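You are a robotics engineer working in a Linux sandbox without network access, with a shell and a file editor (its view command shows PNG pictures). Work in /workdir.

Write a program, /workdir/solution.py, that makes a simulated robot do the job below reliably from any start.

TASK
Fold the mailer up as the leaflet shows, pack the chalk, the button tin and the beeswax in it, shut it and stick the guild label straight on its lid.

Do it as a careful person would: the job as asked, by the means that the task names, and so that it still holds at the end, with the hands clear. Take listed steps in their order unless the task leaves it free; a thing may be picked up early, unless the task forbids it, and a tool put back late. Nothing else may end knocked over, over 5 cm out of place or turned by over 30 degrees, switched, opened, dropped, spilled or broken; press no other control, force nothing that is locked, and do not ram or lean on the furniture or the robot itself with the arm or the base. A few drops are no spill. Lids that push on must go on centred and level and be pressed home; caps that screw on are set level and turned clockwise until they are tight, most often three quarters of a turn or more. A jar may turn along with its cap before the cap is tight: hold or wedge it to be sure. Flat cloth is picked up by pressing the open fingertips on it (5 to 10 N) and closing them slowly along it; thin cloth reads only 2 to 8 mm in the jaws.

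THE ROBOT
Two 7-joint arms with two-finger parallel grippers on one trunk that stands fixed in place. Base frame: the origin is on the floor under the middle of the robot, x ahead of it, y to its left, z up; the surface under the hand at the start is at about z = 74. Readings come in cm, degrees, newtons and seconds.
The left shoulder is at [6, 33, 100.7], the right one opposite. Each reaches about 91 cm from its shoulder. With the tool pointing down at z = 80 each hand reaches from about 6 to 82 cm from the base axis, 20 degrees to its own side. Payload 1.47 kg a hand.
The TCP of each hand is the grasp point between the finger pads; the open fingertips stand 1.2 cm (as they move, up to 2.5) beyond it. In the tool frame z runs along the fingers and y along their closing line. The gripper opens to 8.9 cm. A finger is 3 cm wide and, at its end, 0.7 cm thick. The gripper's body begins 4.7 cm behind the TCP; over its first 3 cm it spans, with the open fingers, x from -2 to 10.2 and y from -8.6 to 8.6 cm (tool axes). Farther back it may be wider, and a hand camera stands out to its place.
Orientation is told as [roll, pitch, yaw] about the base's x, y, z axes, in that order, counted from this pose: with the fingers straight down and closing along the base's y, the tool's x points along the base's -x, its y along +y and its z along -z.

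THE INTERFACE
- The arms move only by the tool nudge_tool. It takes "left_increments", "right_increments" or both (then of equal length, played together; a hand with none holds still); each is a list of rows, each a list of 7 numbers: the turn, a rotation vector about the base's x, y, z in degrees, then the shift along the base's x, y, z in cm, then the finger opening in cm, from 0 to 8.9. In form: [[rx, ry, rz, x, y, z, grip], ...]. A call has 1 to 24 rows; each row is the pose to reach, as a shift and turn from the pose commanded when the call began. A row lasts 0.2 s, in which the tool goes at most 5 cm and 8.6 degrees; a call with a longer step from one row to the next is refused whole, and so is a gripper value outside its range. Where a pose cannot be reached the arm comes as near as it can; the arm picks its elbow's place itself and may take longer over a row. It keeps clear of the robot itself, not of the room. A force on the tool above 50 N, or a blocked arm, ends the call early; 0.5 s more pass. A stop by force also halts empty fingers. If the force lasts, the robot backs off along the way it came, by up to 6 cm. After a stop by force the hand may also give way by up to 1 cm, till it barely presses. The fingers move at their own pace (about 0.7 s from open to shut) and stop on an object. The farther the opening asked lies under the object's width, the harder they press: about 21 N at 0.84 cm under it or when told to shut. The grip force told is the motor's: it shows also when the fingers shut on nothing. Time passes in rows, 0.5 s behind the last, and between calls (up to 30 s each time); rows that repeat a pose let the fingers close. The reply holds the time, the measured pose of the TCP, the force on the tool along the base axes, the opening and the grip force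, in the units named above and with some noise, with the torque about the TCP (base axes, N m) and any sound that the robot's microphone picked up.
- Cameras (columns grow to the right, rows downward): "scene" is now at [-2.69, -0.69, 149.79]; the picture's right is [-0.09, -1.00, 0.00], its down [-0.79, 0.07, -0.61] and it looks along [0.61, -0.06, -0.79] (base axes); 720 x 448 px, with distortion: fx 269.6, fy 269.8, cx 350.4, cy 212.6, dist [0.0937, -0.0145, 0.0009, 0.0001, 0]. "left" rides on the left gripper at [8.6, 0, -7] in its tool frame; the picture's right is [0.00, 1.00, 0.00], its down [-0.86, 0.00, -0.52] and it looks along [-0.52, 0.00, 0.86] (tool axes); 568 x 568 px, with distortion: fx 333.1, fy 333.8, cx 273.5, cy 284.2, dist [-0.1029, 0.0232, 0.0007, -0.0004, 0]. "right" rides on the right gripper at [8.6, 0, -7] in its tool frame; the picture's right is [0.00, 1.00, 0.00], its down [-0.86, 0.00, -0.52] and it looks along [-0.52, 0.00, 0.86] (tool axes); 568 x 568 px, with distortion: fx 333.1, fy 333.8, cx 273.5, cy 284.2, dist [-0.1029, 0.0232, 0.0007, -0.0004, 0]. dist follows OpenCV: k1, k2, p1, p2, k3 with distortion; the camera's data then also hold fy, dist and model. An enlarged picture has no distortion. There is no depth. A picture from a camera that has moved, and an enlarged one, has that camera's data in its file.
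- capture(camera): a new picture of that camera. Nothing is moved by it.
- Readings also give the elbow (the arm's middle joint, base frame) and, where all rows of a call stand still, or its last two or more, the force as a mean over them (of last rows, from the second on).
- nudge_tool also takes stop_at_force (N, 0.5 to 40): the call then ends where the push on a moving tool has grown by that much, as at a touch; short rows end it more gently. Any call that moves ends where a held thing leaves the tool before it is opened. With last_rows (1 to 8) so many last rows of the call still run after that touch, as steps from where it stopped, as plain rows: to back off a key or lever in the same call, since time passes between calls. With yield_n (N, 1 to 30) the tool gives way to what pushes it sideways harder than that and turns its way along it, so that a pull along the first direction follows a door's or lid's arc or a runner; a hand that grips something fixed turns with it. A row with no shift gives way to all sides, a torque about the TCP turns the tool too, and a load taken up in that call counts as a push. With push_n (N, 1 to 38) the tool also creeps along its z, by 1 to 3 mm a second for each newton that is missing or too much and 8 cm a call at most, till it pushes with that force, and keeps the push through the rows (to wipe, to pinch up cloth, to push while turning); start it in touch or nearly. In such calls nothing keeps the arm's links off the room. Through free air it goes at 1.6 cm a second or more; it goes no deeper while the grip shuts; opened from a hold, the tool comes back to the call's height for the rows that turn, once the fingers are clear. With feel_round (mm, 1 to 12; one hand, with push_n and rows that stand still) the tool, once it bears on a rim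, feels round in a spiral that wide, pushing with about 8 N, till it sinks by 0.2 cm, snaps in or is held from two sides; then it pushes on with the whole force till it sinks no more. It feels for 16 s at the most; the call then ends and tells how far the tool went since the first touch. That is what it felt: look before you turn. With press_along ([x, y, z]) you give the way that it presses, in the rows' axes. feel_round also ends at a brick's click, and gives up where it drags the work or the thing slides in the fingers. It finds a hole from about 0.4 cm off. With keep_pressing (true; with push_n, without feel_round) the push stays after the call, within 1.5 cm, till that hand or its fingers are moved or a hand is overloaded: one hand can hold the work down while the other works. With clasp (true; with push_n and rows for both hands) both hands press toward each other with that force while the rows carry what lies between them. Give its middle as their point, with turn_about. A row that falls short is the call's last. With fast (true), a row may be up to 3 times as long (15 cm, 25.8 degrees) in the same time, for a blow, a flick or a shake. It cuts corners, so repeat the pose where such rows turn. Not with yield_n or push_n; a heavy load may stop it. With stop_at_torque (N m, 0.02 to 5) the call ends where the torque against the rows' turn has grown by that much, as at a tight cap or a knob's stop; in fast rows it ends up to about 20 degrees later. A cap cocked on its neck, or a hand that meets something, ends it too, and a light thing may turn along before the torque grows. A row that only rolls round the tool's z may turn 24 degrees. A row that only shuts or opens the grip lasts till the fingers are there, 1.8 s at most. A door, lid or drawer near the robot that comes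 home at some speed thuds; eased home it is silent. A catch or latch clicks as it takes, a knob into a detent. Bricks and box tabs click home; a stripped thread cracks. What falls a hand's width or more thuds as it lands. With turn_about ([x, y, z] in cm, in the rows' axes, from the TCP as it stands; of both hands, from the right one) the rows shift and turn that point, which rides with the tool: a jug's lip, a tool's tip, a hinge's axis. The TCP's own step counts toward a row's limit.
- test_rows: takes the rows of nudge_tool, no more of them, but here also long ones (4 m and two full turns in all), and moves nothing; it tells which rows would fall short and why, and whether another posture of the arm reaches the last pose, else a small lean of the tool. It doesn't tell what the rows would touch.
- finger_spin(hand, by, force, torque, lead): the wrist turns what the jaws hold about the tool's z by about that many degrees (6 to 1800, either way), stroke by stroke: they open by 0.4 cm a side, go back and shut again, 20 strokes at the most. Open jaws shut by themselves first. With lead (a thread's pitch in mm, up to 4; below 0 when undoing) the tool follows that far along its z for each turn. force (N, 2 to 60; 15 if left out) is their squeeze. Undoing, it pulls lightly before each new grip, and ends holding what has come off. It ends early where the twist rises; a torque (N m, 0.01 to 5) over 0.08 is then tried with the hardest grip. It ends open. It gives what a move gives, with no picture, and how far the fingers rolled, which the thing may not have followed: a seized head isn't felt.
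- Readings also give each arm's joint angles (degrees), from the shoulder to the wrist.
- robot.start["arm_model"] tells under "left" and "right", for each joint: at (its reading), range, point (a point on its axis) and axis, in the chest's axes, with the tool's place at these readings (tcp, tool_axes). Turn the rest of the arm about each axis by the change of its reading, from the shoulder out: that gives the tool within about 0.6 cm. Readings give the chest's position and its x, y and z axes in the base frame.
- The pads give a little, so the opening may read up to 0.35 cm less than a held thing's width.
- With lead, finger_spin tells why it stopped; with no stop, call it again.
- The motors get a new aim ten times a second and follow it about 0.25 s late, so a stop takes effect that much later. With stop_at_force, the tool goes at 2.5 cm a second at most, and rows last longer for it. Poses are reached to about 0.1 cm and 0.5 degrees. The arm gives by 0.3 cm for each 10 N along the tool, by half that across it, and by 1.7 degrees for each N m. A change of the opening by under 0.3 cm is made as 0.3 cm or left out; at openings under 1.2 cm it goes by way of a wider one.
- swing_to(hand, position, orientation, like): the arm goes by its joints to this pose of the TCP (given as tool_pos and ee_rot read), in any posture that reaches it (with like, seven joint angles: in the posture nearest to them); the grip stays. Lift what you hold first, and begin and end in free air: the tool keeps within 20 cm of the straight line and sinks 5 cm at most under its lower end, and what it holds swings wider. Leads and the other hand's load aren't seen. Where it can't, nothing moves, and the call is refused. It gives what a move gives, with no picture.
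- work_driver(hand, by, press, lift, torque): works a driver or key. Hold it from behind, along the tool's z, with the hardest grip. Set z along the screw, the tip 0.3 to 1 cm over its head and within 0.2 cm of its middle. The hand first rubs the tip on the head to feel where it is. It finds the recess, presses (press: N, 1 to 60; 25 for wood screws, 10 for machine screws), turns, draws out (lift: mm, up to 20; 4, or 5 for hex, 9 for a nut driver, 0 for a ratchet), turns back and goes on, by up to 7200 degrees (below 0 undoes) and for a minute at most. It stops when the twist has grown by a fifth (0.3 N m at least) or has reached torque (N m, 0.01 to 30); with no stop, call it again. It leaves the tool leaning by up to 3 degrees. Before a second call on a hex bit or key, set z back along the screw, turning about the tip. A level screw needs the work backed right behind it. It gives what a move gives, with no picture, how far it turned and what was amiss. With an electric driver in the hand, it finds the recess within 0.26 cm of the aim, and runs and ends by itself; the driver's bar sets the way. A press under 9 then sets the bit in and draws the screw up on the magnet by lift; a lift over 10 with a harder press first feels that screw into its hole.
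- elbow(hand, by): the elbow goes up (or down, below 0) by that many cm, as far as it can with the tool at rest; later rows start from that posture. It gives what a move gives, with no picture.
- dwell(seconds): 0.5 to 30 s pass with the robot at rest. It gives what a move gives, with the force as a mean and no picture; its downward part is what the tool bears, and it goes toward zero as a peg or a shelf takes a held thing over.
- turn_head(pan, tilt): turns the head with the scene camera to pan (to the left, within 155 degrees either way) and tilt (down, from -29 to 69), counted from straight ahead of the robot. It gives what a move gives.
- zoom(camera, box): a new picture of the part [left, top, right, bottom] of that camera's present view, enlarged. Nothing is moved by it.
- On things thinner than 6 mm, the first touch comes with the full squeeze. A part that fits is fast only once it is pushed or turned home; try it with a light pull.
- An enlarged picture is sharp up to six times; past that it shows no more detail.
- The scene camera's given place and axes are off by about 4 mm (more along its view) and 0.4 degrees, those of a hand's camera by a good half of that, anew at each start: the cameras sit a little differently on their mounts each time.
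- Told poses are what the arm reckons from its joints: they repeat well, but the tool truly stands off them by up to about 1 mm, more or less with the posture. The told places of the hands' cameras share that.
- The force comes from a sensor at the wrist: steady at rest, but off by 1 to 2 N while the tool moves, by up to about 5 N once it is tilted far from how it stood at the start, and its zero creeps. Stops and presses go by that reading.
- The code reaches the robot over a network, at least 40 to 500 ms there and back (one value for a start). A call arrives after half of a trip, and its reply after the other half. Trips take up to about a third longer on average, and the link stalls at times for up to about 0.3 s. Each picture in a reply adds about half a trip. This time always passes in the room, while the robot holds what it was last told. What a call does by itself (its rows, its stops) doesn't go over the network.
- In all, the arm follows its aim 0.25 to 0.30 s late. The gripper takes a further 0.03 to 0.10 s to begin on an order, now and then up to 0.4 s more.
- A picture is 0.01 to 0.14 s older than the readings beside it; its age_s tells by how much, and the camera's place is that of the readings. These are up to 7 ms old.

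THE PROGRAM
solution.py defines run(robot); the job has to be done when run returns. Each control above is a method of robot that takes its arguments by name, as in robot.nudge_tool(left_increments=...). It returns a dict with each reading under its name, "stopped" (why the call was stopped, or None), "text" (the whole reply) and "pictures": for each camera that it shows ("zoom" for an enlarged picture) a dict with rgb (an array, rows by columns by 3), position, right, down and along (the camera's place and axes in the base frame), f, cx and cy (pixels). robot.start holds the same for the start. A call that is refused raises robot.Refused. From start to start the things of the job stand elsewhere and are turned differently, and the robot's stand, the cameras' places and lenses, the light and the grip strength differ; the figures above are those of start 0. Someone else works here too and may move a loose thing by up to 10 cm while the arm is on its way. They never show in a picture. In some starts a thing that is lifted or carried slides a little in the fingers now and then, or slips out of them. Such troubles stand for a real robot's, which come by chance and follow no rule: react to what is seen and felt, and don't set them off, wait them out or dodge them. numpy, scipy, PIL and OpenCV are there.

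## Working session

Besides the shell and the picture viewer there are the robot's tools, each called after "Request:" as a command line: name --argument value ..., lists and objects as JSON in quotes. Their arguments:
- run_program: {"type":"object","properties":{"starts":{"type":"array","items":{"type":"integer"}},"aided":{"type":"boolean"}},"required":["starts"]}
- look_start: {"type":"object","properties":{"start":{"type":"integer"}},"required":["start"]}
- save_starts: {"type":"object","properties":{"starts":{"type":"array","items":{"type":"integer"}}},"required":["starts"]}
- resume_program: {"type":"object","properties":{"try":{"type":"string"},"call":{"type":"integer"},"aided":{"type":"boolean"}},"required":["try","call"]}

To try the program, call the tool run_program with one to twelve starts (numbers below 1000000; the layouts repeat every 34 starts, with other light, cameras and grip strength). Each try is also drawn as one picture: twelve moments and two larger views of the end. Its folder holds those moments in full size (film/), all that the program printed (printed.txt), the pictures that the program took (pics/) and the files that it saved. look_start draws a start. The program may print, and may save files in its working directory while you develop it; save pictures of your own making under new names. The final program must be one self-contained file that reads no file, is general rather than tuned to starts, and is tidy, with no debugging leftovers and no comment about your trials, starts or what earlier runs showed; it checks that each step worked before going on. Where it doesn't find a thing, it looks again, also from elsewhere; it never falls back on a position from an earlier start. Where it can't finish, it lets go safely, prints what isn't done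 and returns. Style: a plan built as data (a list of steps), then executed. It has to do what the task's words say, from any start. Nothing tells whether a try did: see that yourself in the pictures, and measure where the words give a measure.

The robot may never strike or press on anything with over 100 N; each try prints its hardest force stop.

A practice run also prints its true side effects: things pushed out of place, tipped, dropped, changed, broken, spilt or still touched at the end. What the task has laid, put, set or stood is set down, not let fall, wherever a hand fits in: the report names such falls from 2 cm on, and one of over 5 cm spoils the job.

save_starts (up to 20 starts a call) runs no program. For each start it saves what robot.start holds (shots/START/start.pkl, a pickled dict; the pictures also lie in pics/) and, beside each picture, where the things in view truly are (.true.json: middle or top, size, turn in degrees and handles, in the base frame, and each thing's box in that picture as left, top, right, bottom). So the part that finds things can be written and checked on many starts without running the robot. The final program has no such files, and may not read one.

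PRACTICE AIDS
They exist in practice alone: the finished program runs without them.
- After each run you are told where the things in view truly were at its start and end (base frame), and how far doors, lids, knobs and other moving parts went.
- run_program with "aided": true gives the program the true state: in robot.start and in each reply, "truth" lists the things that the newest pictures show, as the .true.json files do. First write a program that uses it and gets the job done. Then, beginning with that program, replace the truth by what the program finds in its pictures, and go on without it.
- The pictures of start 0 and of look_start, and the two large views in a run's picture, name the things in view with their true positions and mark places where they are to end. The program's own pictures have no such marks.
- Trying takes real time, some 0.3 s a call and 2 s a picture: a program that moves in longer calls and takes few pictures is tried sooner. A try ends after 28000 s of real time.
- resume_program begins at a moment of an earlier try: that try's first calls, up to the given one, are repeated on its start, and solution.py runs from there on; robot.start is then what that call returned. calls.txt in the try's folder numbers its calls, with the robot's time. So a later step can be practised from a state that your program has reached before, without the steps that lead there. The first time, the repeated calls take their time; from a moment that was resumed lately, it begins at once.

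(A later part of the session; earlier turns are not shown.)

```bash
cd /workdir; cat src/a_base.py src/b_arm.py
```

```text
"""Fold a card mailer, pack three things in it, shut it and stick a label on its lid.

Lengths are in cm, angles in degrees, forces in N. Places on the mailer are given in its own
frame: u to its right, v toward its lid and z up from the table.
"""
import itertools
from collections import namedtuple

import cv2
import numpy as np
from scipy import ndimage
from scipy.spatial.transform import Rotation

TABLE = 74.0
CARD = 0.28
OPEN = 8.9


class Failed(Exception):
    """A step did not have its effect."""


class Slipped(Failed):
    """What a hand carried has left it."""


# ---------------------------------------------------------------- geometry

def vec(*values):
    return np.array(values, float)


def norm(v):
    return float(np.linalg.norm(v))


def unit(v):
    return np.asarray(v, float) / norm(v)


def cs(angle):
    return np.cos(np.radians(angle)), np.sin(np.radians(angle))


def wrap(angle, period=360):
    return (angle + period / 2) % period - period / 2


def heading(v):
    return float(np.degrees(np.arctan2(v[1], v[0])))


def about(axis, angle):
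    return Rotation.from_rotvec(unit(axis) * angle, degrees=True).as_matrix()


def rx(angle):
    return about((1, 0, 0), angle)


def ry(angle):
    return about((0, 1, 0), angle)


def rz(angle):
    return about((0, 0, 1), angle)


def rotvec(rotation):
    return Rotation.from_matrix(rotation).as_rotvec(degrees=True)


DOWN = np.diag([-1.0, 1.0, -1.0])


def down(yaw):
    """The tool's axes with the fingers straight down."""
    return rz(yaw) @ DOWN


class Place:
    """A level frame on the table: its middle and the heading of its u axis."""

    def __init__(self, middle, yaw):
        self.origin = vec(middle[0], middle[1], TABLE)
        self.yaw = float(yaw)
        self.axes = rz(yaw)

    def __call__(self, u, v, z=0.0):
        return self.origin + self.axes @ vec(u, v, z)

    def world(self, points):
        return np.asarray(points, float) @ self.axes.T + self.origin

    def local(self, points):
        return (np.asarray(points, float) - self.origin) @ self.axes


Pose = namedtuple('Pose', 'position rotation opening')


def finger_reach(opening):
    """How far the fingertips stand beyond the TCP; the fingers swing on 5.5 cm links."""
    return np.sqrt(5.5 ** 2 - (opening / 2 - 0.9) ** 2) - 2.976


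def tips_at(point, rotation, opening):
    """The pose that puts the middle between the fingertips at a point."""
    return Pose(np.asarray(point, float) - rotation[:, 2] * finger_reach(opening), rotation, opening)


def between(a, b, share):
    turn = Rotation.from_rotvec(rotvec(b.rotation @ a.rotation.T) * share, degrees=True)
    return Pose(a.position + (b.position - a.position) * share, turn.as_matrix() @ a.rotation,
                a.opening + (b.opening - a.opening) * share)


# ---------------------------------------------------------------- the arms

class Linkage:
    """The joints of one arm, to choose postures and to tell what it reaches."""

    def __init__(self, model, chest):
        self.rest = vec(*model['at'])
        self.low, self.high = np.array(model['range'], float).T
        self.points = np.array(model['point']) + chest
        self.axes = np.array([unit(axis) for axis in model['axis']])
        self.tcp = vec(*model['tcp']) + chest
        self.tool = Rotation.from_matrix(np.array(model['tool_axes']).T).as_matrix()
        self.shoulder = self.points[0]

    def forward(self, joints):
        """The TCP, the tool's axes, and each joint's point and axis."""
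        turns = Rotation.from_rotvec(self.axes * (joints - self.rest)[:, None], degrees=True)
        rotation, shift, points, axes = np.eye(3), np.zeros(3), [], []
        for point, axis, turn in zip(self.points, self.axes, turns.as_matrix()):
            points.append(rotation @ point + shift)
            axes.append(rotation @ axis)
            shift = shift + rotation @ (point - turn @ point)
            rotation = rotation @ turn
        return rotation @ self.tcp + shift, rotation @ self.tool, np.array(points), np.array(axes)

    def solve(self, pose, seed, free=(0, 1, 2, 3, 4, 5, 6)):
        """Joint angles for a pose, found from a seed; None if it is out of reach."""
        joints, free = vec(*seed), list(free)
        for _ in range(70):
            tcp, tool, points, axes = self.forward(joints)
            error = np.r_[(pose.position - tcp) / 30, np.radians(rotvec(pose.rotation @ tool.T))]
            if norm(error) < 2e-3:
                return joints
            jacobian = np.vstack([np.cross(axes, tcp - points).T / 30, axes.T])[:, free]
            damping = (1e-3 + 0.05 * error @ error) * np.eye(6)
            step = np.degrees(jacobian.T @ np.linalg.solve(jacobian @ jacobian.T + damping, error))
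            joints[free] += step * min(1, 20 / np.abs(step).max())
            joints[:6] = np.clip(joints[:6], self.low[:6], self.high[:6])
            joints[6] = wrap(joints[6])
        return None

    def margins(self, joints):
        return np.minimum(joints - self.low, self.high - joints)

    def upright(self, pose):
        """The posture for a pose with the elbow straight above the arm's line."""
        return self.solve(pose, (25, 0, 0, 110, 0, 70, -90), free=(0, 1, 3, 4, 5, 6))

    def postures(self, pose):
        """(cost, joints) for a pose: best far from the joints' ends and with a high elbow."""
        shoulders = ((0, 0, 0), (30, 10, 20), (-20, 10, 40), (30, 10, -30), (50, 20, 10),
                     (10, 30, -70), (-10, 30, 70))
        wrists = ((0, 60), (0, -50), (100, 60), (-100, 60))
        found = []
        for shoulder, wrist in itertools.product(shoulders, wrists):
            joints = self.solve(pose, (*shoulder, 125, *wrist, 0))
            if joints is not None:
                cost = (np.maximum(0, 35 - self.margins(joints)).sum()
                        + 1.5 * max(0, 40 - abs(joints[5])) - 1.5 * self.forward(joints)[2][3, 2]
                        + 0.15 * abs(joints[4]) + 0.1 * abs(joints[2]))
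                found.append((cost, joints))
        return sorted(found, key=lambda entry: entry[0])

    def route(self, start, goal):
        """Nine postures from one to the other, with the tool kept from sinking between them."""
        floor = min(self.forward(joints)[0][2] for joints in (start, goal)) - 1
        way = []
        for share in np.linspace(0, 1, 9):
            joints = start + (goal - start) * share
            for _ in range(20):
                tcp, _, points, axes = self.forward(joints)
                if tcp[2] >= floor:
                    break
                joints = joints + 3 * unit(np.cross(axes, tcp - points)[:, 2] * (0, 1, 0, 1, 0, 0, 0))
            way.append(joints)
        return way

    def swings_true(self, start, goal):
        """Whether one swing between two postures keeps the tool near the straight line."""
        path = np.array([self.forward(start + (goal - start) * t)[0] for t in np.linspace(0, 1, 13)])
        line = path[-1] - path[0]
        along = np.clip((path - path[0]) @ line / max(line @ line, 1e-6), 0, 1)
        aside = np.linalg.norm(path - path[0] - along[:, None] * line, axis=1).max()
        return aside < 17 and path[:, 2].min() > min(path[0, 2], path[-1, 2]) - 4


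class Hand:
    """One arm with its gripper.

    A stance is a pose by the mailer, the same for either hand: (a, v, z, lean_a, lean_v, spin,
    opening). The fingertips are at a, v, z, with a counted outward on the hand's own side; the
    gripper's body leans outward and toward the lid; at spin 0 its camera is on the robot's side,
    at 90 on the inner side. Values left out at the end stay as they are.
    """

    def __init__(self, rig, name):
        self.rig, self.name = rig, name
        self.side = -1 if name == 'left' else 1
        self.linkage = Linkage(rig.reply['arm_model'][name], vec(*rig.reply['chest position']))
        self.aim = self.measured()._replace(opening=min(self.width, OPEN))
        self.laden = False
        self.camera_error = np.zeros(3)

    def reading(self, key):
        return np.array(self.rig.reply[f'{self.name}_{key}'], float)

    @property
    def width(self):
        return float(self.reading('width'))

    @property
    def force(self):
        return self.reading('ft_force')

    @property
    def joints(self):
        return self.reading('joint angles')

    def measured(self):
        turn = Rotation.from_euler('xyz', self.reading('ee_rot'), degrees=True).as_matrix()
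        return Pose(self.reading('tool_pos'), turn @ DOWN, self.width)

    def tips(self):
        pose = self.measured()
        return pose.position + pose.rotation[:, 2] * finger_reach(self.aim.opening)

    def lag(self):
        """How far, and by what angle, the hand stands off its aim."""
        pose = self.measured()
        return norm(pose.position - self.aim.position), norm(rotvec(pose.rotation @ self.aim.rotation.T))

    def resync(self):
        self.aim = self.measured()._replace(opening=self.aim.opening)

    def pose_of(self, stance):
        a, v, z, lean_a, lean_v, spin, opening = stance
        box = self.rig.box
        rotation = box.axes @ rx(-lean_v) @ ry(self.side * lean_a) @ down(90 - self.side * spin)
        return tips_at(box(self.side * a, v, z), rotation, opening)

    def stance(self):
        box, (position, rotation, opening) = self.rig.box, self.aim
        u, v, z = box.local(position + rotation[:, 2] * finger_reach(opening))
        x, y, w = Rotation.from_matrix(box.axes.T @ rotation @ DOWN).as_euler('XYZ', degrees=True)
        return vec(self.side * u, v, z, self.side * y, -x, (self.side * (90 - w) + 60) % 360 - 60, opening)

    def go(self, *stances, **options):
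        return self.rig.go({self: stances}, **options)

    def move(self, *poses, **options):
        return self.rig.move({self: poses}, **options)

    def shift(self, offset, **options):
        return self.move(self.aim._replace(position=self.aim.position + offset), **options)

    def grip(self, opening):
        self.aim = self.aim._replace(opening=opening)
        return self.move(self.aim)

    def press(self, force):
        """Bear down, and keep doing so until this hand is moved."""
        self.move(*[self.aim] * 6, push_n=force, keep_pressing=True, press_along=[0, 0, -1])

    def swing(self, pose, joints):
        orientation = Rotation.from_matrix(pose.rotation @ DOWN).as_euler('xyz', degrees=True)
        reply = self.rig.call('swing_to', hand=self.name, position=pose.position.tolist(),
                              orientation=orientation.tolist(), like=joints.tolist())
        self.aim = pose._replace(opening=self.aim.opening)
        if reply['stopped']:
            self.resync()
            raise (Slipped if 'held thing' in reply['stopped'] else Failed)(reply['stopped'])

    def travel(self, pose):
        """Go through free air to a pose, with the elbow up."""
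        joints = self.linkage.upright(pose)
        if joints is None:
            raise Failed(f'the {self.name} arm does not reach its place')
        self.fly(pose, joints)
        if pose.opening != self.aim.opening:
            self.grip(pose.opening)

    def picture(self):
        data = self.rig.call('capture', camera=self.name)['pictures'][self.name]
        return Picture(data, self.measured().rotation @ self.camera_error)

    def straighten(self):
        """Bring the elbow back up if it has drifted; the tool must be in free air."""
        joints = self.linkage.upright(self.aim)
        if joints is not None and np.abs(joints - self.joints)[:3].max() > 30:
            self.fly(self.aim, joints)

    def fly(self, pose, joints):
        """Go through free air to a pose in a given posture, in as few swings as will do."""
        way, reached = self.linkage.route(self.joints, joints), 0
        while reached < 8:
            for goal in range(8, reached, -1):
                if goal == reached + 1 or self.linkage.swings_true(way[reached], way[goal]):
                    stop = pose if goal == 8 else Pose(*self.linkage.forward(way[goal])[:2], 0)
                    try:
                        self.swing(stop, way[goal])
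                        break
                    except self.rig.robot.Refused:
                        continue
            else:
                raise Failed(f'the {self.name} arm finds no way to its place')
            reached = goal


class Rig:
    """The robot: it plays moves of one or both hands and takes pictures."""

    def __init__(self, robot):
        self.robot, self.reply = robot, robot.start
        self.left, self.right = Hand(self, 'left'), Hand(self, 'right')
        self.box = None
        self.clicks = 0
        self.head = None
        self.head_error = np.zeros(3)

    def call(self, control, **arguments):
        reply = getattr(self.robot, control)(**arguments)
        if 'left_tool_pos' in reply:
            self.reply = reply
        self.clicks += sum('heard' in line and 'click' in line for line in reply['text'].splitlines())
        return reply

    def dwell(self, seconds):
        self.call('dwell', seconds=seconds)

    def go(self, ways, step=4.0, turn=8.0, **options):
        """Take each hand through its stances; the hands' n-th stances are reached together."""
        now = {hand: hand.stance() for hand in ways}
        poses = {hand: [] for hand in ways}
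        for index in range(max(map(len, ways.values()))):
            given = {hand: way[min(index, len(way) - 1)] for hand, way in ways.items()}
            goal = {hand: np.r_[stance, now[hand][len(stance):]] for hand, stance in given.items()}
            rows = max(self.rows(norm((goal[hand] - now[hand])[:3]) / step,
                                 norm((goal[hand] - now[hand])[3:6]) / turn) for hand in ways)
            for hand in ways:
                poses[hand] += map(hand.pose_of, np.linspace(now[hand], goal[hand], rows + 1)[1:])
            now = goal
        return self.move(poses, step=4.9, turn=8.5, **options)

    def move(self, ways, step=4.0, turn=8.0, **options):
        """Take each hand through its poses in straight lines. True if a touch ended it."""
        now = {hand: hand.aim for hand in ways}
        poses = {hand: [] for hand in ways}
        for index in range(max(map(len, ways.values()))):
            goal = {hand: way[min(index, len(way) - 1)] for hand, way in ways.items()}
            rows = max(self.rows(norm(goal[hand].position - now[hand].position) / step,
                                 norm(rotvec(goal[hand].rotation @ now[hand].rotation.T)) / turn)
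                       for hand in ways)
            for hand in ways:
                poses[hand] += [between(now[hand], goal[hand], (row + 1) / rows) for row in range(rows)]
            now = goal
        total = min(map(len, poses.values()))
        for first in range(0, total, 24):
            stopped = self.play({hand: poses[hand][first:first + 24] for hand in ways}, options)
            if not stopped:
                continue
            if 'changed by as much' in stopped:
                return True
            if 'held thing' not in stopped:
                raise Failed(stopped)
            if any(hand.laden for hand in ways):
                raise Slipped(stopped)
            done = min(first + int(stopped.split('row ')[1].split()[0]), total - 1)
            return self.move({hand: poses[hand][done:] for hand in ways}, step, turn, **options)
        return False

    @staticmethod
    def rows(*needs):
        return max(1, int(np.ceil(max(needs) - 1e-3)))

    def play(self, poses, options):
        """One call of nudge_tool; gives the reason if it was stopped."""
        increments = {
            f'{hand.name}_increments': [
                [*rotvec(pose.rotation @ hand.aim.rotation.T).tolist(),
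                 *(pose.position - hand.aim.position).tolist(), float(np.clip(pose.opening, 0, OPEN))]
                for pose in way] for hand, way in poses.items()}
        reply = self.call('nudge_tool', **increments, **options)
        short = False
        for hand, way in poses.items():
            hand.aim = way[-1]
            shift, angle = hand.lag()
            short |= 'out of reach' in reply['text'] and (shift > 1 or angle > 6)
            adrift = norm(hand.force) < 3 and (shift > 0.18 or angle > 0.8)
            if reply['stopped'] or short or adrift or 'push_n' in options:
                hand.resync()
        return reply['stopped'] or ('a pose is out of reach' if short else None)

    def close_up(self, points, margin):
        """An enlarged picture from the head that holds some points, with a margin round them."""
        if self.head is None:
            self.call('turn_head', pan=0, tilt=52)
            self.head = Picture(self.call('capture', camera='scene')['pictures']['scene'])
        pixels = self.head.project([point + (x, y, 0) for point in np.reshape(points, (-1, 3))
                                    for x, y in oblong(2 * margin, 2 * margin)])
        size = np.array(self.head.rgb.shape[1::-1]) - 1
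        box = np.r_[np.clip(pixels.min(0), 0, size - 20), np.clip(pixels.max(0), 20, size)]
        data = self.call('zoom', camera='scene', box=box.round().astype(int).tolist())['pictures']['zoom']
        return Picture(data, self.head_error)
```

```bash
cd /workdir; cat src/c_pic.py
```

```text
# ---------------------------------------------------------------- the things

Panel = namedtuple('Panel', 'parent hinge axis outline')


def mailer_panels():
    """The panels of the flat mailer, each with the crease it turns on."""
    def across(*half):
        return [*half, *[(-u, v) for u, v in reversed(half)]]

    panels = {
        'base': Panel(None, (0, 0), (1, 0), across((9.32, -5.15), (9.32, 5.15))),
        'front': Panel(None, (0, -5.15), (-1, 0), across((9.1, -5.15), (9.1, -11.25))),
        'back': Panel(None, (0, 5.15), (1, 0), across((9.1, 5.15), (9.1, 11.25))),
        'lid': Panel('back', (0, 11.25), (1, 0), across((8.4, 11.25), (8.4, 21.21))),
        'tuck': Panel('lid', (0, 21.21), (1, 0), across((7.8, 21.21), (7.8, 25.2), (7.3, 26.2), (6.2, 26.7))),
    }
    ear = [(9, 5.5), (13.5, 5.5), (13.9, 5.9), (13.9, 9.55), (11.4, 11), (9, 11.1)]
    for name, side in (('left', -1), ('right', 1)):
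        for part, parent, crease, outline in (
                ('front ear', 'front', 9, [(u, -v) for u, v in ear]),
                ('back ear', 'back', 9, ear),
                ('outer', None, 9.32, [(9.32, -5.3), (15.44, -5.3), (15.44, 5.3), (9.32, 5.3)]),
                ('top', f'{name} outer', 15.44, [(15.44, -5.1), (16.11, -5.1), (16.11, 5.1), (15.44, 5.1)]),
                ('inner', f'{name} top', 16.11, [(16.11, -5), (22.06, -4.65), (22.06, 4.65), (16.11, 5)]),
                ('wing', 'lid', 8.2, [(8.2, 11.5), (10.5, 12), (12.3, 13.4), (13.5, 15.8), (13.5, 18.9),
                                      (8.2, 20.5)])):
            panels[f'{name} {part}'] = Panel(parent, (side * crease, 0), (0, -side),
                                             [(side * u, v) for u, v in outline])
    return panels


PANELS = mailer_panels()


def prism(outline, low, high):
    return np.array([(u, v, z) for z in (low, high) for u, v in outline])


def folded(angles):
    """The corners of each panel of the mailer, with its creases folded by some angles."""
    turns = {name: about((*PANELS[name].axis, 0), angle) for name, angle in angles.items()}
    solids = []
    for name, panel in PANELS.items():
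        corners = prism(panel.outline, 0, CARD)
        while name:
            if name in turns:
                hinge = vec(*PANELS[name].hinge, CARD / 2)
                corners = (corners - hinge) @ turns[name].T + hinge
            name = PANELS[name].parent
        solids.append(corners)
    return solids


def ring(radius, corners):
    return [tuple(radius * vec(*cs(360 * (k + 0.5) / corners))) for k in range(corners)]


def oblong(length, width):
    return [(u * length / 2, v * width / 2) for u, v in ((-1, -1), (1, -1), (1, 1), (-1, 1))]


Shape = namedtuple('Shape', 'outline low high yaws')

SHAPES = {
    'chalk': Shape(oblong(5.8, 3.8), 0, 1.7, range(0, 180, 15)),
    'button tin': Shape(ring(2.3, 24), 0, 1.7, [0]),
    'beeswax': Shape(ring(2.42, 6), 0, 1.7, range(0, 60, 15)),
    'label': Shape(oblong(8.5, 6), 7.57, 7.6, range(-160, -19, 5)),
}
ITEMS = ('button tin', 'beeswax', 'chalk')

# A finger's pad and its backing: half width, from and to where across, and how far behind the tip.
FINGER_PARTS = ((1.6, 0, 0.65, 0), (0.8, 0.65, 1.27, 0.85))


# ---------------------------------------------------------------- seeing

# Colours as (least hue, most hue, least saturation), with hues counted from that of the table.
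COLOURS = {'wood': (-6, 3.5, 0.4), 'card': (-60, -10, 0.12), 'beeswax': (3.5, 20, 0.5),
           'chalk': (30, 130, 0.25), 'button tin': (140, 220, 0.15)}

# The plan view of the table, in cells of half a centimetre.
CELL = 0.5
PLAN_X, PLAN_Y = np.arange(15, 100, CELL), np.arange(-65, 65, CELL)


class Picture:
    """A picture with the place of its camera."""

    def __init__(self, data, camera_error=0):
        self.rgb = np.ascontiguousarray(data['rgb'])
        self.eye = np.array(data['position'], float) - camera_error
        self.axes = np.array([data['right'], data['down'], data['along']], float)
        self.focus = vec(data['f'], data.get('fy', data['f']))
        self.centre = vec(data['cx'], data['cy'])
        self.distortion = data.get('dist', np.zeros(5))
        smooth = cv2.GaussianBlur(self.rgb.astype(np.float32) / 255, (0, 0), 0.8)
        hue, self.saturation, value = cv2.split(cv2.cvtColor(smooth, cv2.COLOR_RGB2HSV))
        table = (np.abs(hue - 33) < 12) & (self.saturation > 0.4)
        self.hue = hue - (np.median(hue[table]) if table.any() else 33)
        self.light = value / (np.median(value[table]) if table.any() else 0.6)

    def project(self, points):
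        rays = (np.asarray(points, float) - self.eye) @ self.axes.T
        x, y = np.clip(np.moveaxis(rays[..., :2] / np.maximum(rays[..., 2:], 0.5), -1, 0), -2, 2)
        k1, k2, p1, p2, k3 = self.distortion
        r2 = x * x + y * y
        radial = 1 + r2 * (k1 + r2 * (k2 + r2 * k3))
        bent = (x * radial + 2 * p1 * x * y + p2 * (r2 + 2 * x * x),
                y * radial + p1 * (r2 + 2 * y * y) + 2 * p2 * x * y)
        return np.stack(bent, -1) * self.focus + self.centre

    def scale(self, point):
        """Pixels to the centimetre at a point."""
        return self.focus[0] / ((point - self.eye) @ self.axes[2])

    def mask(self, colour):
        """The pixels of a colour; 'label' stands for white paper, 'finger' for black."""
        if colour == 'label':
            return (self.saturation < 0.3) & (self.light > 0.7) & ~self.mask('card')
        if colour == 'finger':
            return self.light < 0.5
        least, most, strength = COLOURS[colour]
        return ((self.hue - least) % 360 < most - least) & (self.saturation > strength) & (self.light > 0.12)

    def sample(self, image, points):
        pixels = self.project(points).astype(np.float32)
        return cv2.remap(image.astype(np.float32), pixels[..., 0], pixels[..., 1], cv2.INTER_LINEAR)

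    def plan(self, image, height=0.0):
        """An image of this picture's size, seen from above as if it lay at some height."""
        return self.sample(image, np.stack(np.meshgrid(PLAN_X, PLAN_Y, TABLE + height, indexing='ij'), -1)[:, :, 0])

    def silhouette(self, solids):
        image = np.zeros(self.rgb.shape[:2], np.uint8)
        for corners in solids:
            hull = cv2.convexHull((self.project(corners) * 16).round().astype(np.int32))
            cv2.fillConvexPoly(image, hull, 1, shift=4)
        return image

    def fit(self, score, solids_for, start, steps):
        """The values, near some start, whose solids cover most of a score in this picture."""
        score = score.astype(np.float32)

        def worth(values):
            outline = self.silhouette(solids_for(values))
            return cv2.mean(score, outline)[0] * cv2.countNonZero(outline)

        best = vec(*start)
        most = worth(best)
        for shrink in (1, 2, 4, 8, 16):
            gained = True
            while gained:
                gained = False
                for change in np.vstack([np.diag(steps), -np.diag(steps)]) / shrink:
                    while change.any() and (trial := worth(best + change)) > most + 0.1:
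                        best, most, gained = best + change, trial, True
        return best


def cells(points):
    """The plan's row and column of some points."""
    return (np.asarray(points)[..., :2] - (PLAN_X[0], PLAN_Y[0])) / CELL


def search(plan, outlines, yaws, within=1):
    """The place where a plan best shows a figure with nothing round it, and how well (up to 1)."""
    half = int((max(np.linalg.norm(outline, axis=1).max() for outline in outlines) + 2) / CELL)
    best = (-np.inf, None)
    for yaw in yaws:
        figure = np.zeros((2 * half + 1,) * 2, np.uint8)
        for outline in outlines:
            corners = np.array(outline) @ rz(yaw)[:2, :2].T / CELL + half
            cv2.fillPoly(figure, [(corners[:, ::-1] * 16).round().astype(np.int32)], 1, shift=4)
        rim = cv2.dilate(figure, np.ones((7, 7), np.uint8)) - figure
        match = cv2.filter2D(plan, -1, figure / figure.sum() - rim / rim.sum(), borderType=cv2.BORDER_CONSTANT)
        row, column = np.unravel_index(np.argmax(match * within), match.shape)
        if match[row, column] > best[0]:
            best = (float(match[row, column]), Place((PLAN_X[row], PLAN_Y[column]), yaw))
    return best


def find_thing(picture, name, within=1):
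    """Where a picture shows one of the items or the label; None if it does not."""
    shape, own = SHAPES[name], picture.mask(name)
    plan = ndimage.grey_closing(picture.plan(own, shape.high), 4)
    quality, place = search(plan, [shape.outline], shape.yaws, within)
    if quality < 0.25:
        return None
    size = int(picture.scale(place(0, 0, shape.high)) * 0.6) | 1
    own = cv2.morphologyEx(own.astype(np.uint8), cv2.MORPH_CLOSE, np.ones((size, size), np.uint8)) > 0
    other = ~own if name == 'label' else (picture.mask('wood') | picture.mask('card')) & ~own
    solid = prism(shape.outline, shape.low, shape.high)
    x, y, yaw = picture.fit(own * 1.0 - other + 0.3 * ~(own | other),
                            lambda q: [Place(q[:2], q[2]).world(solid)],
                            (*place.origin[:2], place.yaw), (0.4, 0.4, 6 if len(shape.yaws) > 1 else 0))
    return Place((x, y), yaw)


def find_flat_mailer(picture):
    quality, place = search(picture.plan(picture.mask('card'), CARD),
                            [panel.outline for panel in PANELS.values()], range(-180, 180, 4))
    return fit_mailer(picture, place, {})[0] if quality > 0.5 else None


def fit_mailer(picture, place, angles, free=()):
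    """The mailer's place and the angles of some creases, and by how many cm2 it then misfits."""
    card, wood = picture.mask('card'), picture.mask('wood')

    def solids(values):
        frame = Place(values[:2], values[2])
        return [frame.world(corners) for corners in folded({**angles, **dict(zip(free, values[3:]))})]

    best = picture.fit(card * 1.0 - wood, solids, (*place.origin[:2], place.yaw, *[angles[name] for name in free]),
                       (0.4, 0.4, 1.5, *[6] * len(free)))
    scale = picture.scale(place.origin)
    slack = np.ones((int(scale * 1.2) | 1,) * 2, np.uint8)
    outline = picture.silhouette(solids(best))
    parts, _ = ndimage.label(card | (outline > 0))
    stray = np.isin(parts, parts[outline > 0]) & (cv2.dilate(outline, slack) == 0)
    misfit = (stray.sum() + (wood & (cv2.erode(outline, slack) > 0)).sum()) / scale ** 2
    return Place(best[:2], best[2]), dict(zip(free, best[3:])), misfit


def find_table_edge(picture):
    """The x of the table's front edge ahead of the robot: its top and its 3 cm deep front face."""
    xs, ys = np.arange(25, 55, 0.1), np.arange(-35, 35, 0.5)
    grid = np.stack(np.meshgrid(xs, ys, indexing='ij'), -1)
    steps = []
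    for height in (TABLE, TABLE - 3):
        light = picture.sample(np.log(picture.light + 0.05), np.dstack([grid, np.full(grid.shape[:2], height)]))
        steps.append(np.minimum(np.abs(ndimage.gaussian_filter1d(light, 1.5, axis=0, order=1)), 0.03).mean(1))
    return float(xs[np.argmax(steps[0] + steps[1])])


def finger_error(picture, hand, ways):
    """By how much, along some given ways, a picture misplaces a hand's fingertips."""
    position, rotation, opening = hand.measured()
    tips = position + rotation[:, 2] * finger_reach(opening)

    def fingers(length, margin=0.0):
        return [tips + prism([(x, side * (opening / 2 + y)) for x in (-half - margin, half + margin)
                              for y in (inner - margin, outer + margin)], margin - start, -length) @ rotation.T
                for side in (-1, 1) for half, inner, outer, start in FINGER_PARTS]

    black, error, model = picture.mask('finger') * 2.0 - 1, np.zeros(len(ways)), fingers(3.7)
    for margin in (2, 1, 0.5):
        near = picture.silhouette([part + error @ ways for part in fingers(1.5, margin)])
        error = picture.fit(black * near, lambda q: [part + q @ ways for part in model], error, [0.4] * len(ways))
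    return error @ ways
```

```bash
cd /workdir; cat src/d_table.py
```

```text
# ---------------------------------------------------------------- the table

# What the hands sweep low down while they fold, in the mailer's frame: at the height of the
# label feeder, and at the height of the items.
FOLDING_ROOM = [(-33, -12), (-40, -3), (-40, 3), (-33, 12), (-16, 29), (16, 29), (33, 12), (40, 3), (40, -3), (33, -12)]
FOLDING_FLOOR = [(-27, -14), (-29, 0), (-25, 12), (-15, 28), (15, 28), (25, 12), (29, 0), (27, -14)]

# A closed finger stands here in the corner between a side flap and an ear.
CORNER = vec(13.9 + 1.6 + 0.2, 5.3 + 0.65 + 0.1, 0)


def covered(outlines):
    """The cells of the plan that lie in some outlines."""
    image = np.zeros((len(PLAN_X), len(PLAN_Y)), np.uint8)
    for outline in outlines:
        cv2.fillPoly(image, [cells(outline)[:, ::-1].round().astype(np.int32)], 1)
    return image > 0


def distances(taken):
    return ndimage.distance_transform_edt(~taken) * CELL


def look_up(plan, points):
    return ndimage.map_coordinates(plan, np.moveaxis(cells(points), -1, 0), order=1, mode='nearest')


class Job:
    """The robot, and what it knows of the things on the table."""

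    def __init__(self, robot):
        self.rig = Rig(robot)
        self.left, self.right = self.rig.left, self.rig.right
        self.edge = None
        self.room = None
        self.bench = None
        self.creases = {}
        self.loose = {}
        self.label_side = None

    @property
    def box(self):
        return self.rig.box

    def hands_aside(self):
        """Both hands go up and out of the head's view."""
        for hand in (self.left, self.right):
            aside = Pose(vec(34, -44 * hand.side, 105), down(-60 * hand.side), hand.aim.opening)
            if norm(hand.aim.position - aside.position) > 1:
                hand.shift((0, 0, max(0, TABLE + 14 - hand.tips()[2])))
                hand.travel(aside)

    def overview(self):
        return self.rig.close_up([vec(x, y, TABLE) for x in (32, 90) for y in (-60, 64)], 2)

    def views(self):
        """Pictures of the table: from the head, then enlarged, then from the hands."""
        yield self.overview()
        for y in (35, 0, -35):
            yield self.rig.close_up(vec(60, y, TABLE), 26)
        for hand, (x, y) in itertools.product((self.left, self.right), ((48, 34), (56, 12))):
            self.hands_aside()
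            hand.travel(Pose(vec(x, -hand.side * y, 108), down(-15 * hand.side), OPEN))
            picture = hand.picture()
            self.hands_aside()
            yield picture

    def find(self, name, first=None):
        """Where the flat mailer, the label or an item is now."""
        on_table = np.outer((PLAN_X > self.edge) & (PLAN_X < self.edge + 48), np.abs(PLAN_Y) < 57)
        for picture in itertools.chain([first] if first else [], self.views()):
            place = find_flat_mailer(picture) if name == 'mailer' else find_thing(picture, name, on_table)
            if place:
                return place
        raise Failed(f'the {name} is not to be found')

    def survey(self):
        """Find the loose things, and how far each spot is from all that must not be pushed."""
        self.hands_aside()
        picture = self.overview()
        self.edge = find_table_edge(picture)
        self.rig.box = self.find('mailer', picture)
        self.loose = {name: self.find(name, picture) for name in ITEMS}
        known = [self.box.world(corners) for corners in folded({})]
        known += [place.world(prism(ring(3.6, 12), 0, 2)) for place in self.loose.values()]
        bare = picture.mask('wood') | picture.mask('beeswax') | (picture.silhouette(known) > 0)
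        taken = (picture.plan(bare) < 0.5) & (PLAN_X > self.edge + 2)[:, None]
        self.room = distances(ndimage.binary_opening(taken, np.ones((5, 5))))

    def look(self, *free, limit=8):
        """Find the mailer anew, with some creases' angles; it must have the shape it was given."""
        picture = self.rig.close_up(self.box.world(np.vstack(folded(self.creases))), 4)
        place, angles, misfit = fit_mailer(picture, self.box, self.creases, free)
        if misfit > limit:
            raise Failed('the mailer has not taken the shape it should have')
        self.rig.box = place
        self.creases.update(angles)


def calibrate(job):
    """Learn how each camera sits by looking at the robot's own fingertips."""
    hands = (job.left, job.right)
    job.hands_aside()
    for hand in hands:
        hand.travel(tips_at((52, -13 * hand.side, TABLE + 14), down(180), 7))
    job.rig.move({hand: [tips_at((52, -13 * hand.side, TABLE + 4), down(180), 7)] for hand in hands})
    picture = job.rig.close_up([hand.tips() for hand in hands], 8)
    errors = [finger_error(picture, hand, np.eye(3)[:2]) for hand in hands]
    if norm(errors[0] - errors[1]) > 0.8:
        raise Failed('the head does not see the fingertips clearly')
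    job.rig.head_error = job.rig.head_error + np.mean(errors, 0)
    for hand in hands:
        picture = hand.picture()
        hand.camera_error = hand.camera_error + finger_error(picture, hand, picture.axes) @ hand.measured().rotation


# ---------------------------------------------------------------- moving the items

# Across which of its widths an item can be taken: the heading of the jaws' line, and that width.
WIDTHS = {'button tin': [(yaw, 4.6) for yaw in range(0, 360, 15)],
          'beeswax': [(yaw, 4.2) for yaw in range(0, 360, 60)],
          'chalk': [(90, 3.8), (270, 3.8), (0, 5.8), (180, 5.8)]}


class Grasp(namedtuple('Grasp', 'yaw width lean offset')):
    """A hold on an item: the jaws close along u of a place, and the tool points toward its v."""

    def pose(self, place, opening, height=0.0, tilt=0.0):
        """The tool with the item at a place, raised by a height and tilted along the jaws' line."""
        item = place.axes @ ry(tilt)
        grip = vec(0, self.offset, max(0.85, 1.6 * cs(self.lean)[1] + 0.3))
        return tips_at(place(0, 0, height) + item @ grip, item @ rx(self.lean) @ down(90), opening)


def choose_grasp(job, name, widths, leans, offset=0.0):
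    """The best hold that the left arm reaches with its fingers clear of other things, or None."""
    item, linkage = job.loose[name], job.left.linkage
    others = [place.origin for other, place in job.loose.items() if other != name]
    found = []
    for (yaw, width), lean in itertools.product(widths, leans):
        grasp, place = Grasp(yaw, width, lean, offset), Place(item.origin, item.yaw + yaw)
        postures = [linkage.upright(grasp.pose(place, 7, height)) for height in (0, 8)]
        if any(joints is None or linkage.margins(joints).min() < 14 for joints in postures):
            continue
        fingers = place.world([(side * (width / 2 + 2), offset + v, 0) for side in (-1, 1) for v in (-1.3, 1.3)])
        gap = min([norm(finger - other) - 3 for finger in fingers for other in others]
                  + [look_up(job.room, fingers).min() - 2])
        if gap > 0:
            cost = (abs(postures[0][6] + 135) / 30 + lean / 20 + width + 4 * max(0, 1.5 - gap)
                    + max(0, 75 - postures[1][3]) / 5)
            found.append((cost, grasp))
    return min(found)[1] if found else None


def pick_up(job, name, choose):
    """Look at an item from just above it, then take it. Gives the hold and its place."""
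    hand = job.left
    for _ in range(4):
        grasp = choose()
        if grasp is None:
            return None
        guess = job.loose[name]
        place = Place(guess.origin, guess.yaw + grasp.yaw)
        wide = min(grasp.width + 2.4, OPEN)
        hand.travel(grasp.pose(place, wide, 12))
        hand.move(grasp.pose(place, wide, 6))
        seen = find_thing(hand.picture(), name, distances(covered([guess.world(prism(ring(1, 6), 0, 0))])) < 12)
        if seen is None:
            job.hands_aside()
            job.loose[name] = job.find(name)
            continue
        symmetry = {'button tin': 1e-6, 'beeswax': 60, 'chalk': 180}[name]
        seen = job.loose[name] = Place(seen.origin, guess.yaw + wrap(seen.yaw - guess.yaw, symmetry))
        if norm(seen.origin - guess.origin) < 1.5 and abs(seen.yaw - guess.yaw) < 20:
            place = Place(seen.origin, seen.yaw + grasp.yaw)
            hand.move(grasp.pose(place, wide, 2.6))
            if not hand.move(grasp.pose(place, wide), step=0.5, stop_at_force=8):
                hand.move(grasp.pose(place, grasp.width + 0.3), *[grasp.pose(place, grasp.width - 0.8)] * 4)
                if abs(hand.width - grasp.width) < 0.55 and hand.reading('grasp_force') > 5:
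                    hand.laden = True
                    return grasp, place
                hand.grip(wide)
        hand.move(grasp.pose(place, wide, 12))
    raise Failed(f'the {name} could not be taken')


def carry(hand, grasp, *stops):
    """Carry an item through (place, height, tilt) stops, turning it the way the wrist can."""
    def unwound(place):
        least = heading(place.origin - hand.linkage.shoulder) - 100
        return (place.yaw - least) % 360 + least

    poses = [grasp.pose(stops[0][0], grasp.width - 0.8, *stops[0][1:])]
    for ends in zip(stops, stops[1:]):
        values = [(*place.origin[:2], unwound(place), height, tilt) for place, height, tilt in ends]
        poses += [grasp.pose(Place(q[:2], q[2]), grasp.width - 0.8, *q[3:]) for q in np.linspace(*values, 4)[1:]]
    hand.move(*poses)


def set_down(hand, grasp, place, height=0.0, tilt=0.0, gap=2.0):
    held = grasp.width - 0.8
    hand.move(grasp.pose(place, held, height + 0.6, tilt), step=1.5)
    if hand.width < grasp.width - 0.6:
        raise Slipped('the item has left the fingers')
    hand.laden = False
    hand.move(grasp.pose(place, held, height, tilt), step=0.3)
    hand.move(*[grasp.pose(place, grasp.width + gap, height, tilt)] * 3)
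    hand.move(grasp.pose(place, grasp.width + gap, height + 2.5, tilt), step=1)


def put_aside(job, name, needed):
    """Move an item to the nearest free spot, well within reach, outside a needed part of the plan."""
    hand, x, y = job.left, PLAN_X[:, None], PLAN_Y[None, :]
    taken = pick_up(job, name, lambda: choose_grasp(job, name, WIDTHS[name], (8, 20, 32)))
    if taken is None:
        raise Failed(f'the {name} is out of reach')
    grasp, place = taken
    cost = (np.hypot(x - place.origin[0], y - place.origin[1]) + 30 * np.maximum(0, 5.5 - distances(needed))
            + 30 * np.maximum(0, 10 - job.room) + 30 * np.maximum(0, np.maximum(job.edge + 5 - x, y - 49))
            + 30 * np.maximum(0, np.hypot(x - hand.linkage.shoulder[0], y - hand.linkage.shoulder[1]) - 64))
    for other in job.loose.keys() - {name}:
        cost += 30 * np.maximum(0, 9 - np.hypot(x - job.loose[other].origin[0], y - job.loose[other].origin[1]))
    row, column = np.unravel_index(np.argmin(cost), cost.shape)
    middle = vec(PLAN_X[row], PLAN_Y[column])
    spot = Place(middle, heading(middle - hand.linkage.shoulder[:2]) - 60)
    carry(hand, grasp, (place, 2.6, 0), (spot, 2.6, 0))
    set_down(hand, grasp, spot)
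    hand.move(grasp.pose(spot, hand.aim.opening, 12))
    job.loose[name] = Place(middle, spot.yaw - grasp.yaw)


def clear_away(job, needed):
    """Put aside the items that lie in a part of the plan; True if there were any."""
    near = {name: look_up(distances(needed), [place.origin])[0] for name, place in job.loose.items()}
    in_the_way = [name for name in sorted(near, key=near.get, reverse=True) if near[name] < 4]
    for name in in_the_way:
        put_aside(job, name, needed)
    return bool(in_the_way)


# ---------------------------------------------------------------- bringing the flat mailer

def choose_bench(job):
    """Where to fold: lid away from the robot, front wall over the table's edge, clear of the feeder."""
    x = np.clip(46, job.edge + 6, job.edge + 8.25)
    benches = [Place((x, y), -90) for y in range(2, 13)]
    sweeps = [covered([bench.world(prism([(u, v) for u, v in FOLDING_ROOM if u > 0], 0, 0))]) for bench in benches]
    return benches[int(np.argmax([min(job.room[sweep].min(), 1.5) for sweep in sweeps]))]


def corner_fingers(place, diagonal):
    """The left and the right finger's points in two opposite corners of the flat mailer."""
    points = place.world([side * CORNER * (1, diagonal, 1) for side in (-1, 1)])
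    return points[np.argsort(-points[:, 1])]


def plan_slide(job):
    """The cheapest way to the bench, as strokes: a diagonal to hold, and the places on the way."""
    xs, ys = job.bench.origin[0] + np.arange(-6, 32, 2), job.bench.origin[1] + np.arange(-30, 21, 2)
    yaws = job.bench.yaw + np.arange(0, 360, 6)
    grid = np.stack(np.meshgrid(xs, ys, TABLE, indexing='ij'), -1)
    rim = np.vstack([np.linspace(a, b, 3) for panel in PANELS.values()
                     for a, b in zip(panel.outline, np.roll(panel.outline, 1, 0))])
    rim = np.c_[rim, np.zeros(len(rim))]

    def over(value):
        return np.maximum(0, value) ** 2

    cost = np.empty((2, len(yaws), len(xs), len(ys)))
    for index, yaw in enumerate(yaws):
        turned = Place((0, 0), yaw)
        lying = (1 + 0.02 * np.linalg.norm(grid[:, :, 0] - job.bench.origin, axis=-1)
                 + 10 * over(2.5 - look_up(job.room, grid + rim @ turned.axes.T).min(-1))
                 + over(job.edge + 7 - grid[:, :, 0, 0] - turned(0, 7.7)[0]))
        for hold, diagonal in enumerate((1, -1)):
            offsets = corner_fingers(turned, diagonal) - turned.origin
            fingers = grid + offsets
            reach = np.linalg.norm((fingers - [job.left.linkage.shoulder, job.right.linkage.shoulder])[..., :2], axis=-1)
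            slant = abs(heading(offsets[0]) - 90)
            cost[hold, index] = lying + 0.05 * over(slant - 58) + 1e4 * (slant > 77) + (
                0.3 * over(reach - 69) + 1e3 * over(reach - 80) + 0.5 * over(job.edge + 2.5 - fingers[..., 0])
                + 5 * over(7 - look_up(job.room, fingers))).sum(-1)

    goal = (0, np.abs(xs - job.bench.origin[0]).argmin(), np.abs(ys - job.bench.origin[1]).argmin())
    to_go = np.full(cost.shape, np.inf)
    to_go[(slice(None), *goal)] = 0
    for _ in range(90):
        onward = ndimage.minimum_filter(to_go, (1, 3, 3, 3), mode=('nearest', 'wrap', 'nearest', 'nearest'))
        to_go = np.minimum(to_go, cost + np.minimum(onward, to_go[::-1] + 20))

    cell = (np.abs(wrap(yaws - job.box.yaw)).argmin(), np.abs(xs - job.box.origin[0]).argmin(),
            np.abs(ys - job.box.origin[1]).argmin())
    hold = int(to_go[(slice(None), *cell)].argmin())
    strokes = [(1 - 2 * hold, [job.box])]
    while cell != goal:
        around = [((cell[0] + a) % len(yaws), cell[1] + b, cell[2] + c)
                  for a, b, c in itertools.product((0, -1, 1), repeat=3)
                  if 0 <= cell[1] + b < len(xs) and 0 <= cell[2] + c < len(ys)]
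        best = min(around[1:], key=lambda other: to_go[hold][other])
        if to_go[1 - hold][cell] + 20 < to_go[hold][best]:
            hold = 1 - hold
            strokes.append((1 - 2 * hold, [strokes[-1][1][-1]]))
        else:
            cell = best
            strokes[-1][1].append(Place((xs[cell[1]], ys[cell[2]]), yaws[cell[0]]))
    if len(strokes[-1][1]) == 1:
        strokes[-1][1].append(job.bench)
    return strokes


def slide_mailer(job, diagonal, places):
    """Stand a closed finger in each of two opposite corners and take the mailer through some places."""
    hands = (job.left, job.right)
    middle_yaw = places[len(places) // 2].yaw

    def poses(place, outward=0.0, height=0.0):
        found = {}
        for hand, point in zip(hands, corner_fingers(place, diagonal)):
            point = point + place.axes @ (np.sign(place.local(point)) * (outward, outward, 0))
            away = (point - hand.linkage.shoulder) * (1, 1, 0)
            half_turns = np.round((-140 * hand.side - middle_yaw) / 180)
            rotation = (about(np.cross(away, (0, 0, 1)), np.clip((norm(away) + height / 2 - 68.5) * 2.2, 0, 30))
                        @ down(place.yaw + 180 * half_turns))
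            lowest = np.abs(rotation[2, :2]) @ (1.6, 0.65)
            found[hand] = tips_at(point + (0, 0, lowest + height - 0.05), rotation, 0)
        return found

    def go(*stops, **options):
        job.rig.move({hand: [stop[hand] for stop in stops] for hand in hands}, **options)

    for hand, pose in poses(places[0], 1.5, 13).items():
        hand.travel(pose)
    go(poses(places[0], 1.5, 3))
    job.look(limit=20)
    if norm(job.box.origin - places[0].origin) > 1 or abs(wrap(job.box.yaw - places[0].yaw)) > 4:
        return
    go(poses(job.box, 1.5, 0.5))
    go(poses(job.box, 1.5), poses(job.box), step=0.5)
    go(*map(poses, places[1:]), step=2, turn=4)
    go(poses(places[-1], 0.8), poses(places[-1], 0.8, 13))
    job.rig.box = places[-1]


def bring_mailer(job):
    """Slide the flat mailer to the bench, after clearing the items out of its way."""
    for _ in range(9):
        job.survey()
        job.bench = choose_bench(job)
        offset = job.bench.local(job.box.origin)
        there = abs(offset[0]) < 1.5 and abs(offset[1]) < 0.7 and abs(wrap(job.box.yaw - job.bench.yaw)) < 4
        strokes = [] if there else plan_slide(job)
        needed = [job.bench.world(prism(FOLDING_FLOOR, 0, 0))]
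        for diagonal, places in strokes:
            needed += [place.world(prism(panel.outline, 0, 0)) for place in places for panel in PANELS.values()]
            needed += [point + prism(ring(4.5, 8), 0, 0) for place in places for point in corner_fingers(place, diagonal)]
        if clear_away(job, covered(needed)):
            continue
        if there:
            return job.look()
        slide_mailer(job, *strokes[0])
    raise Failed('the mailer could not be brought to the front of the table')
```

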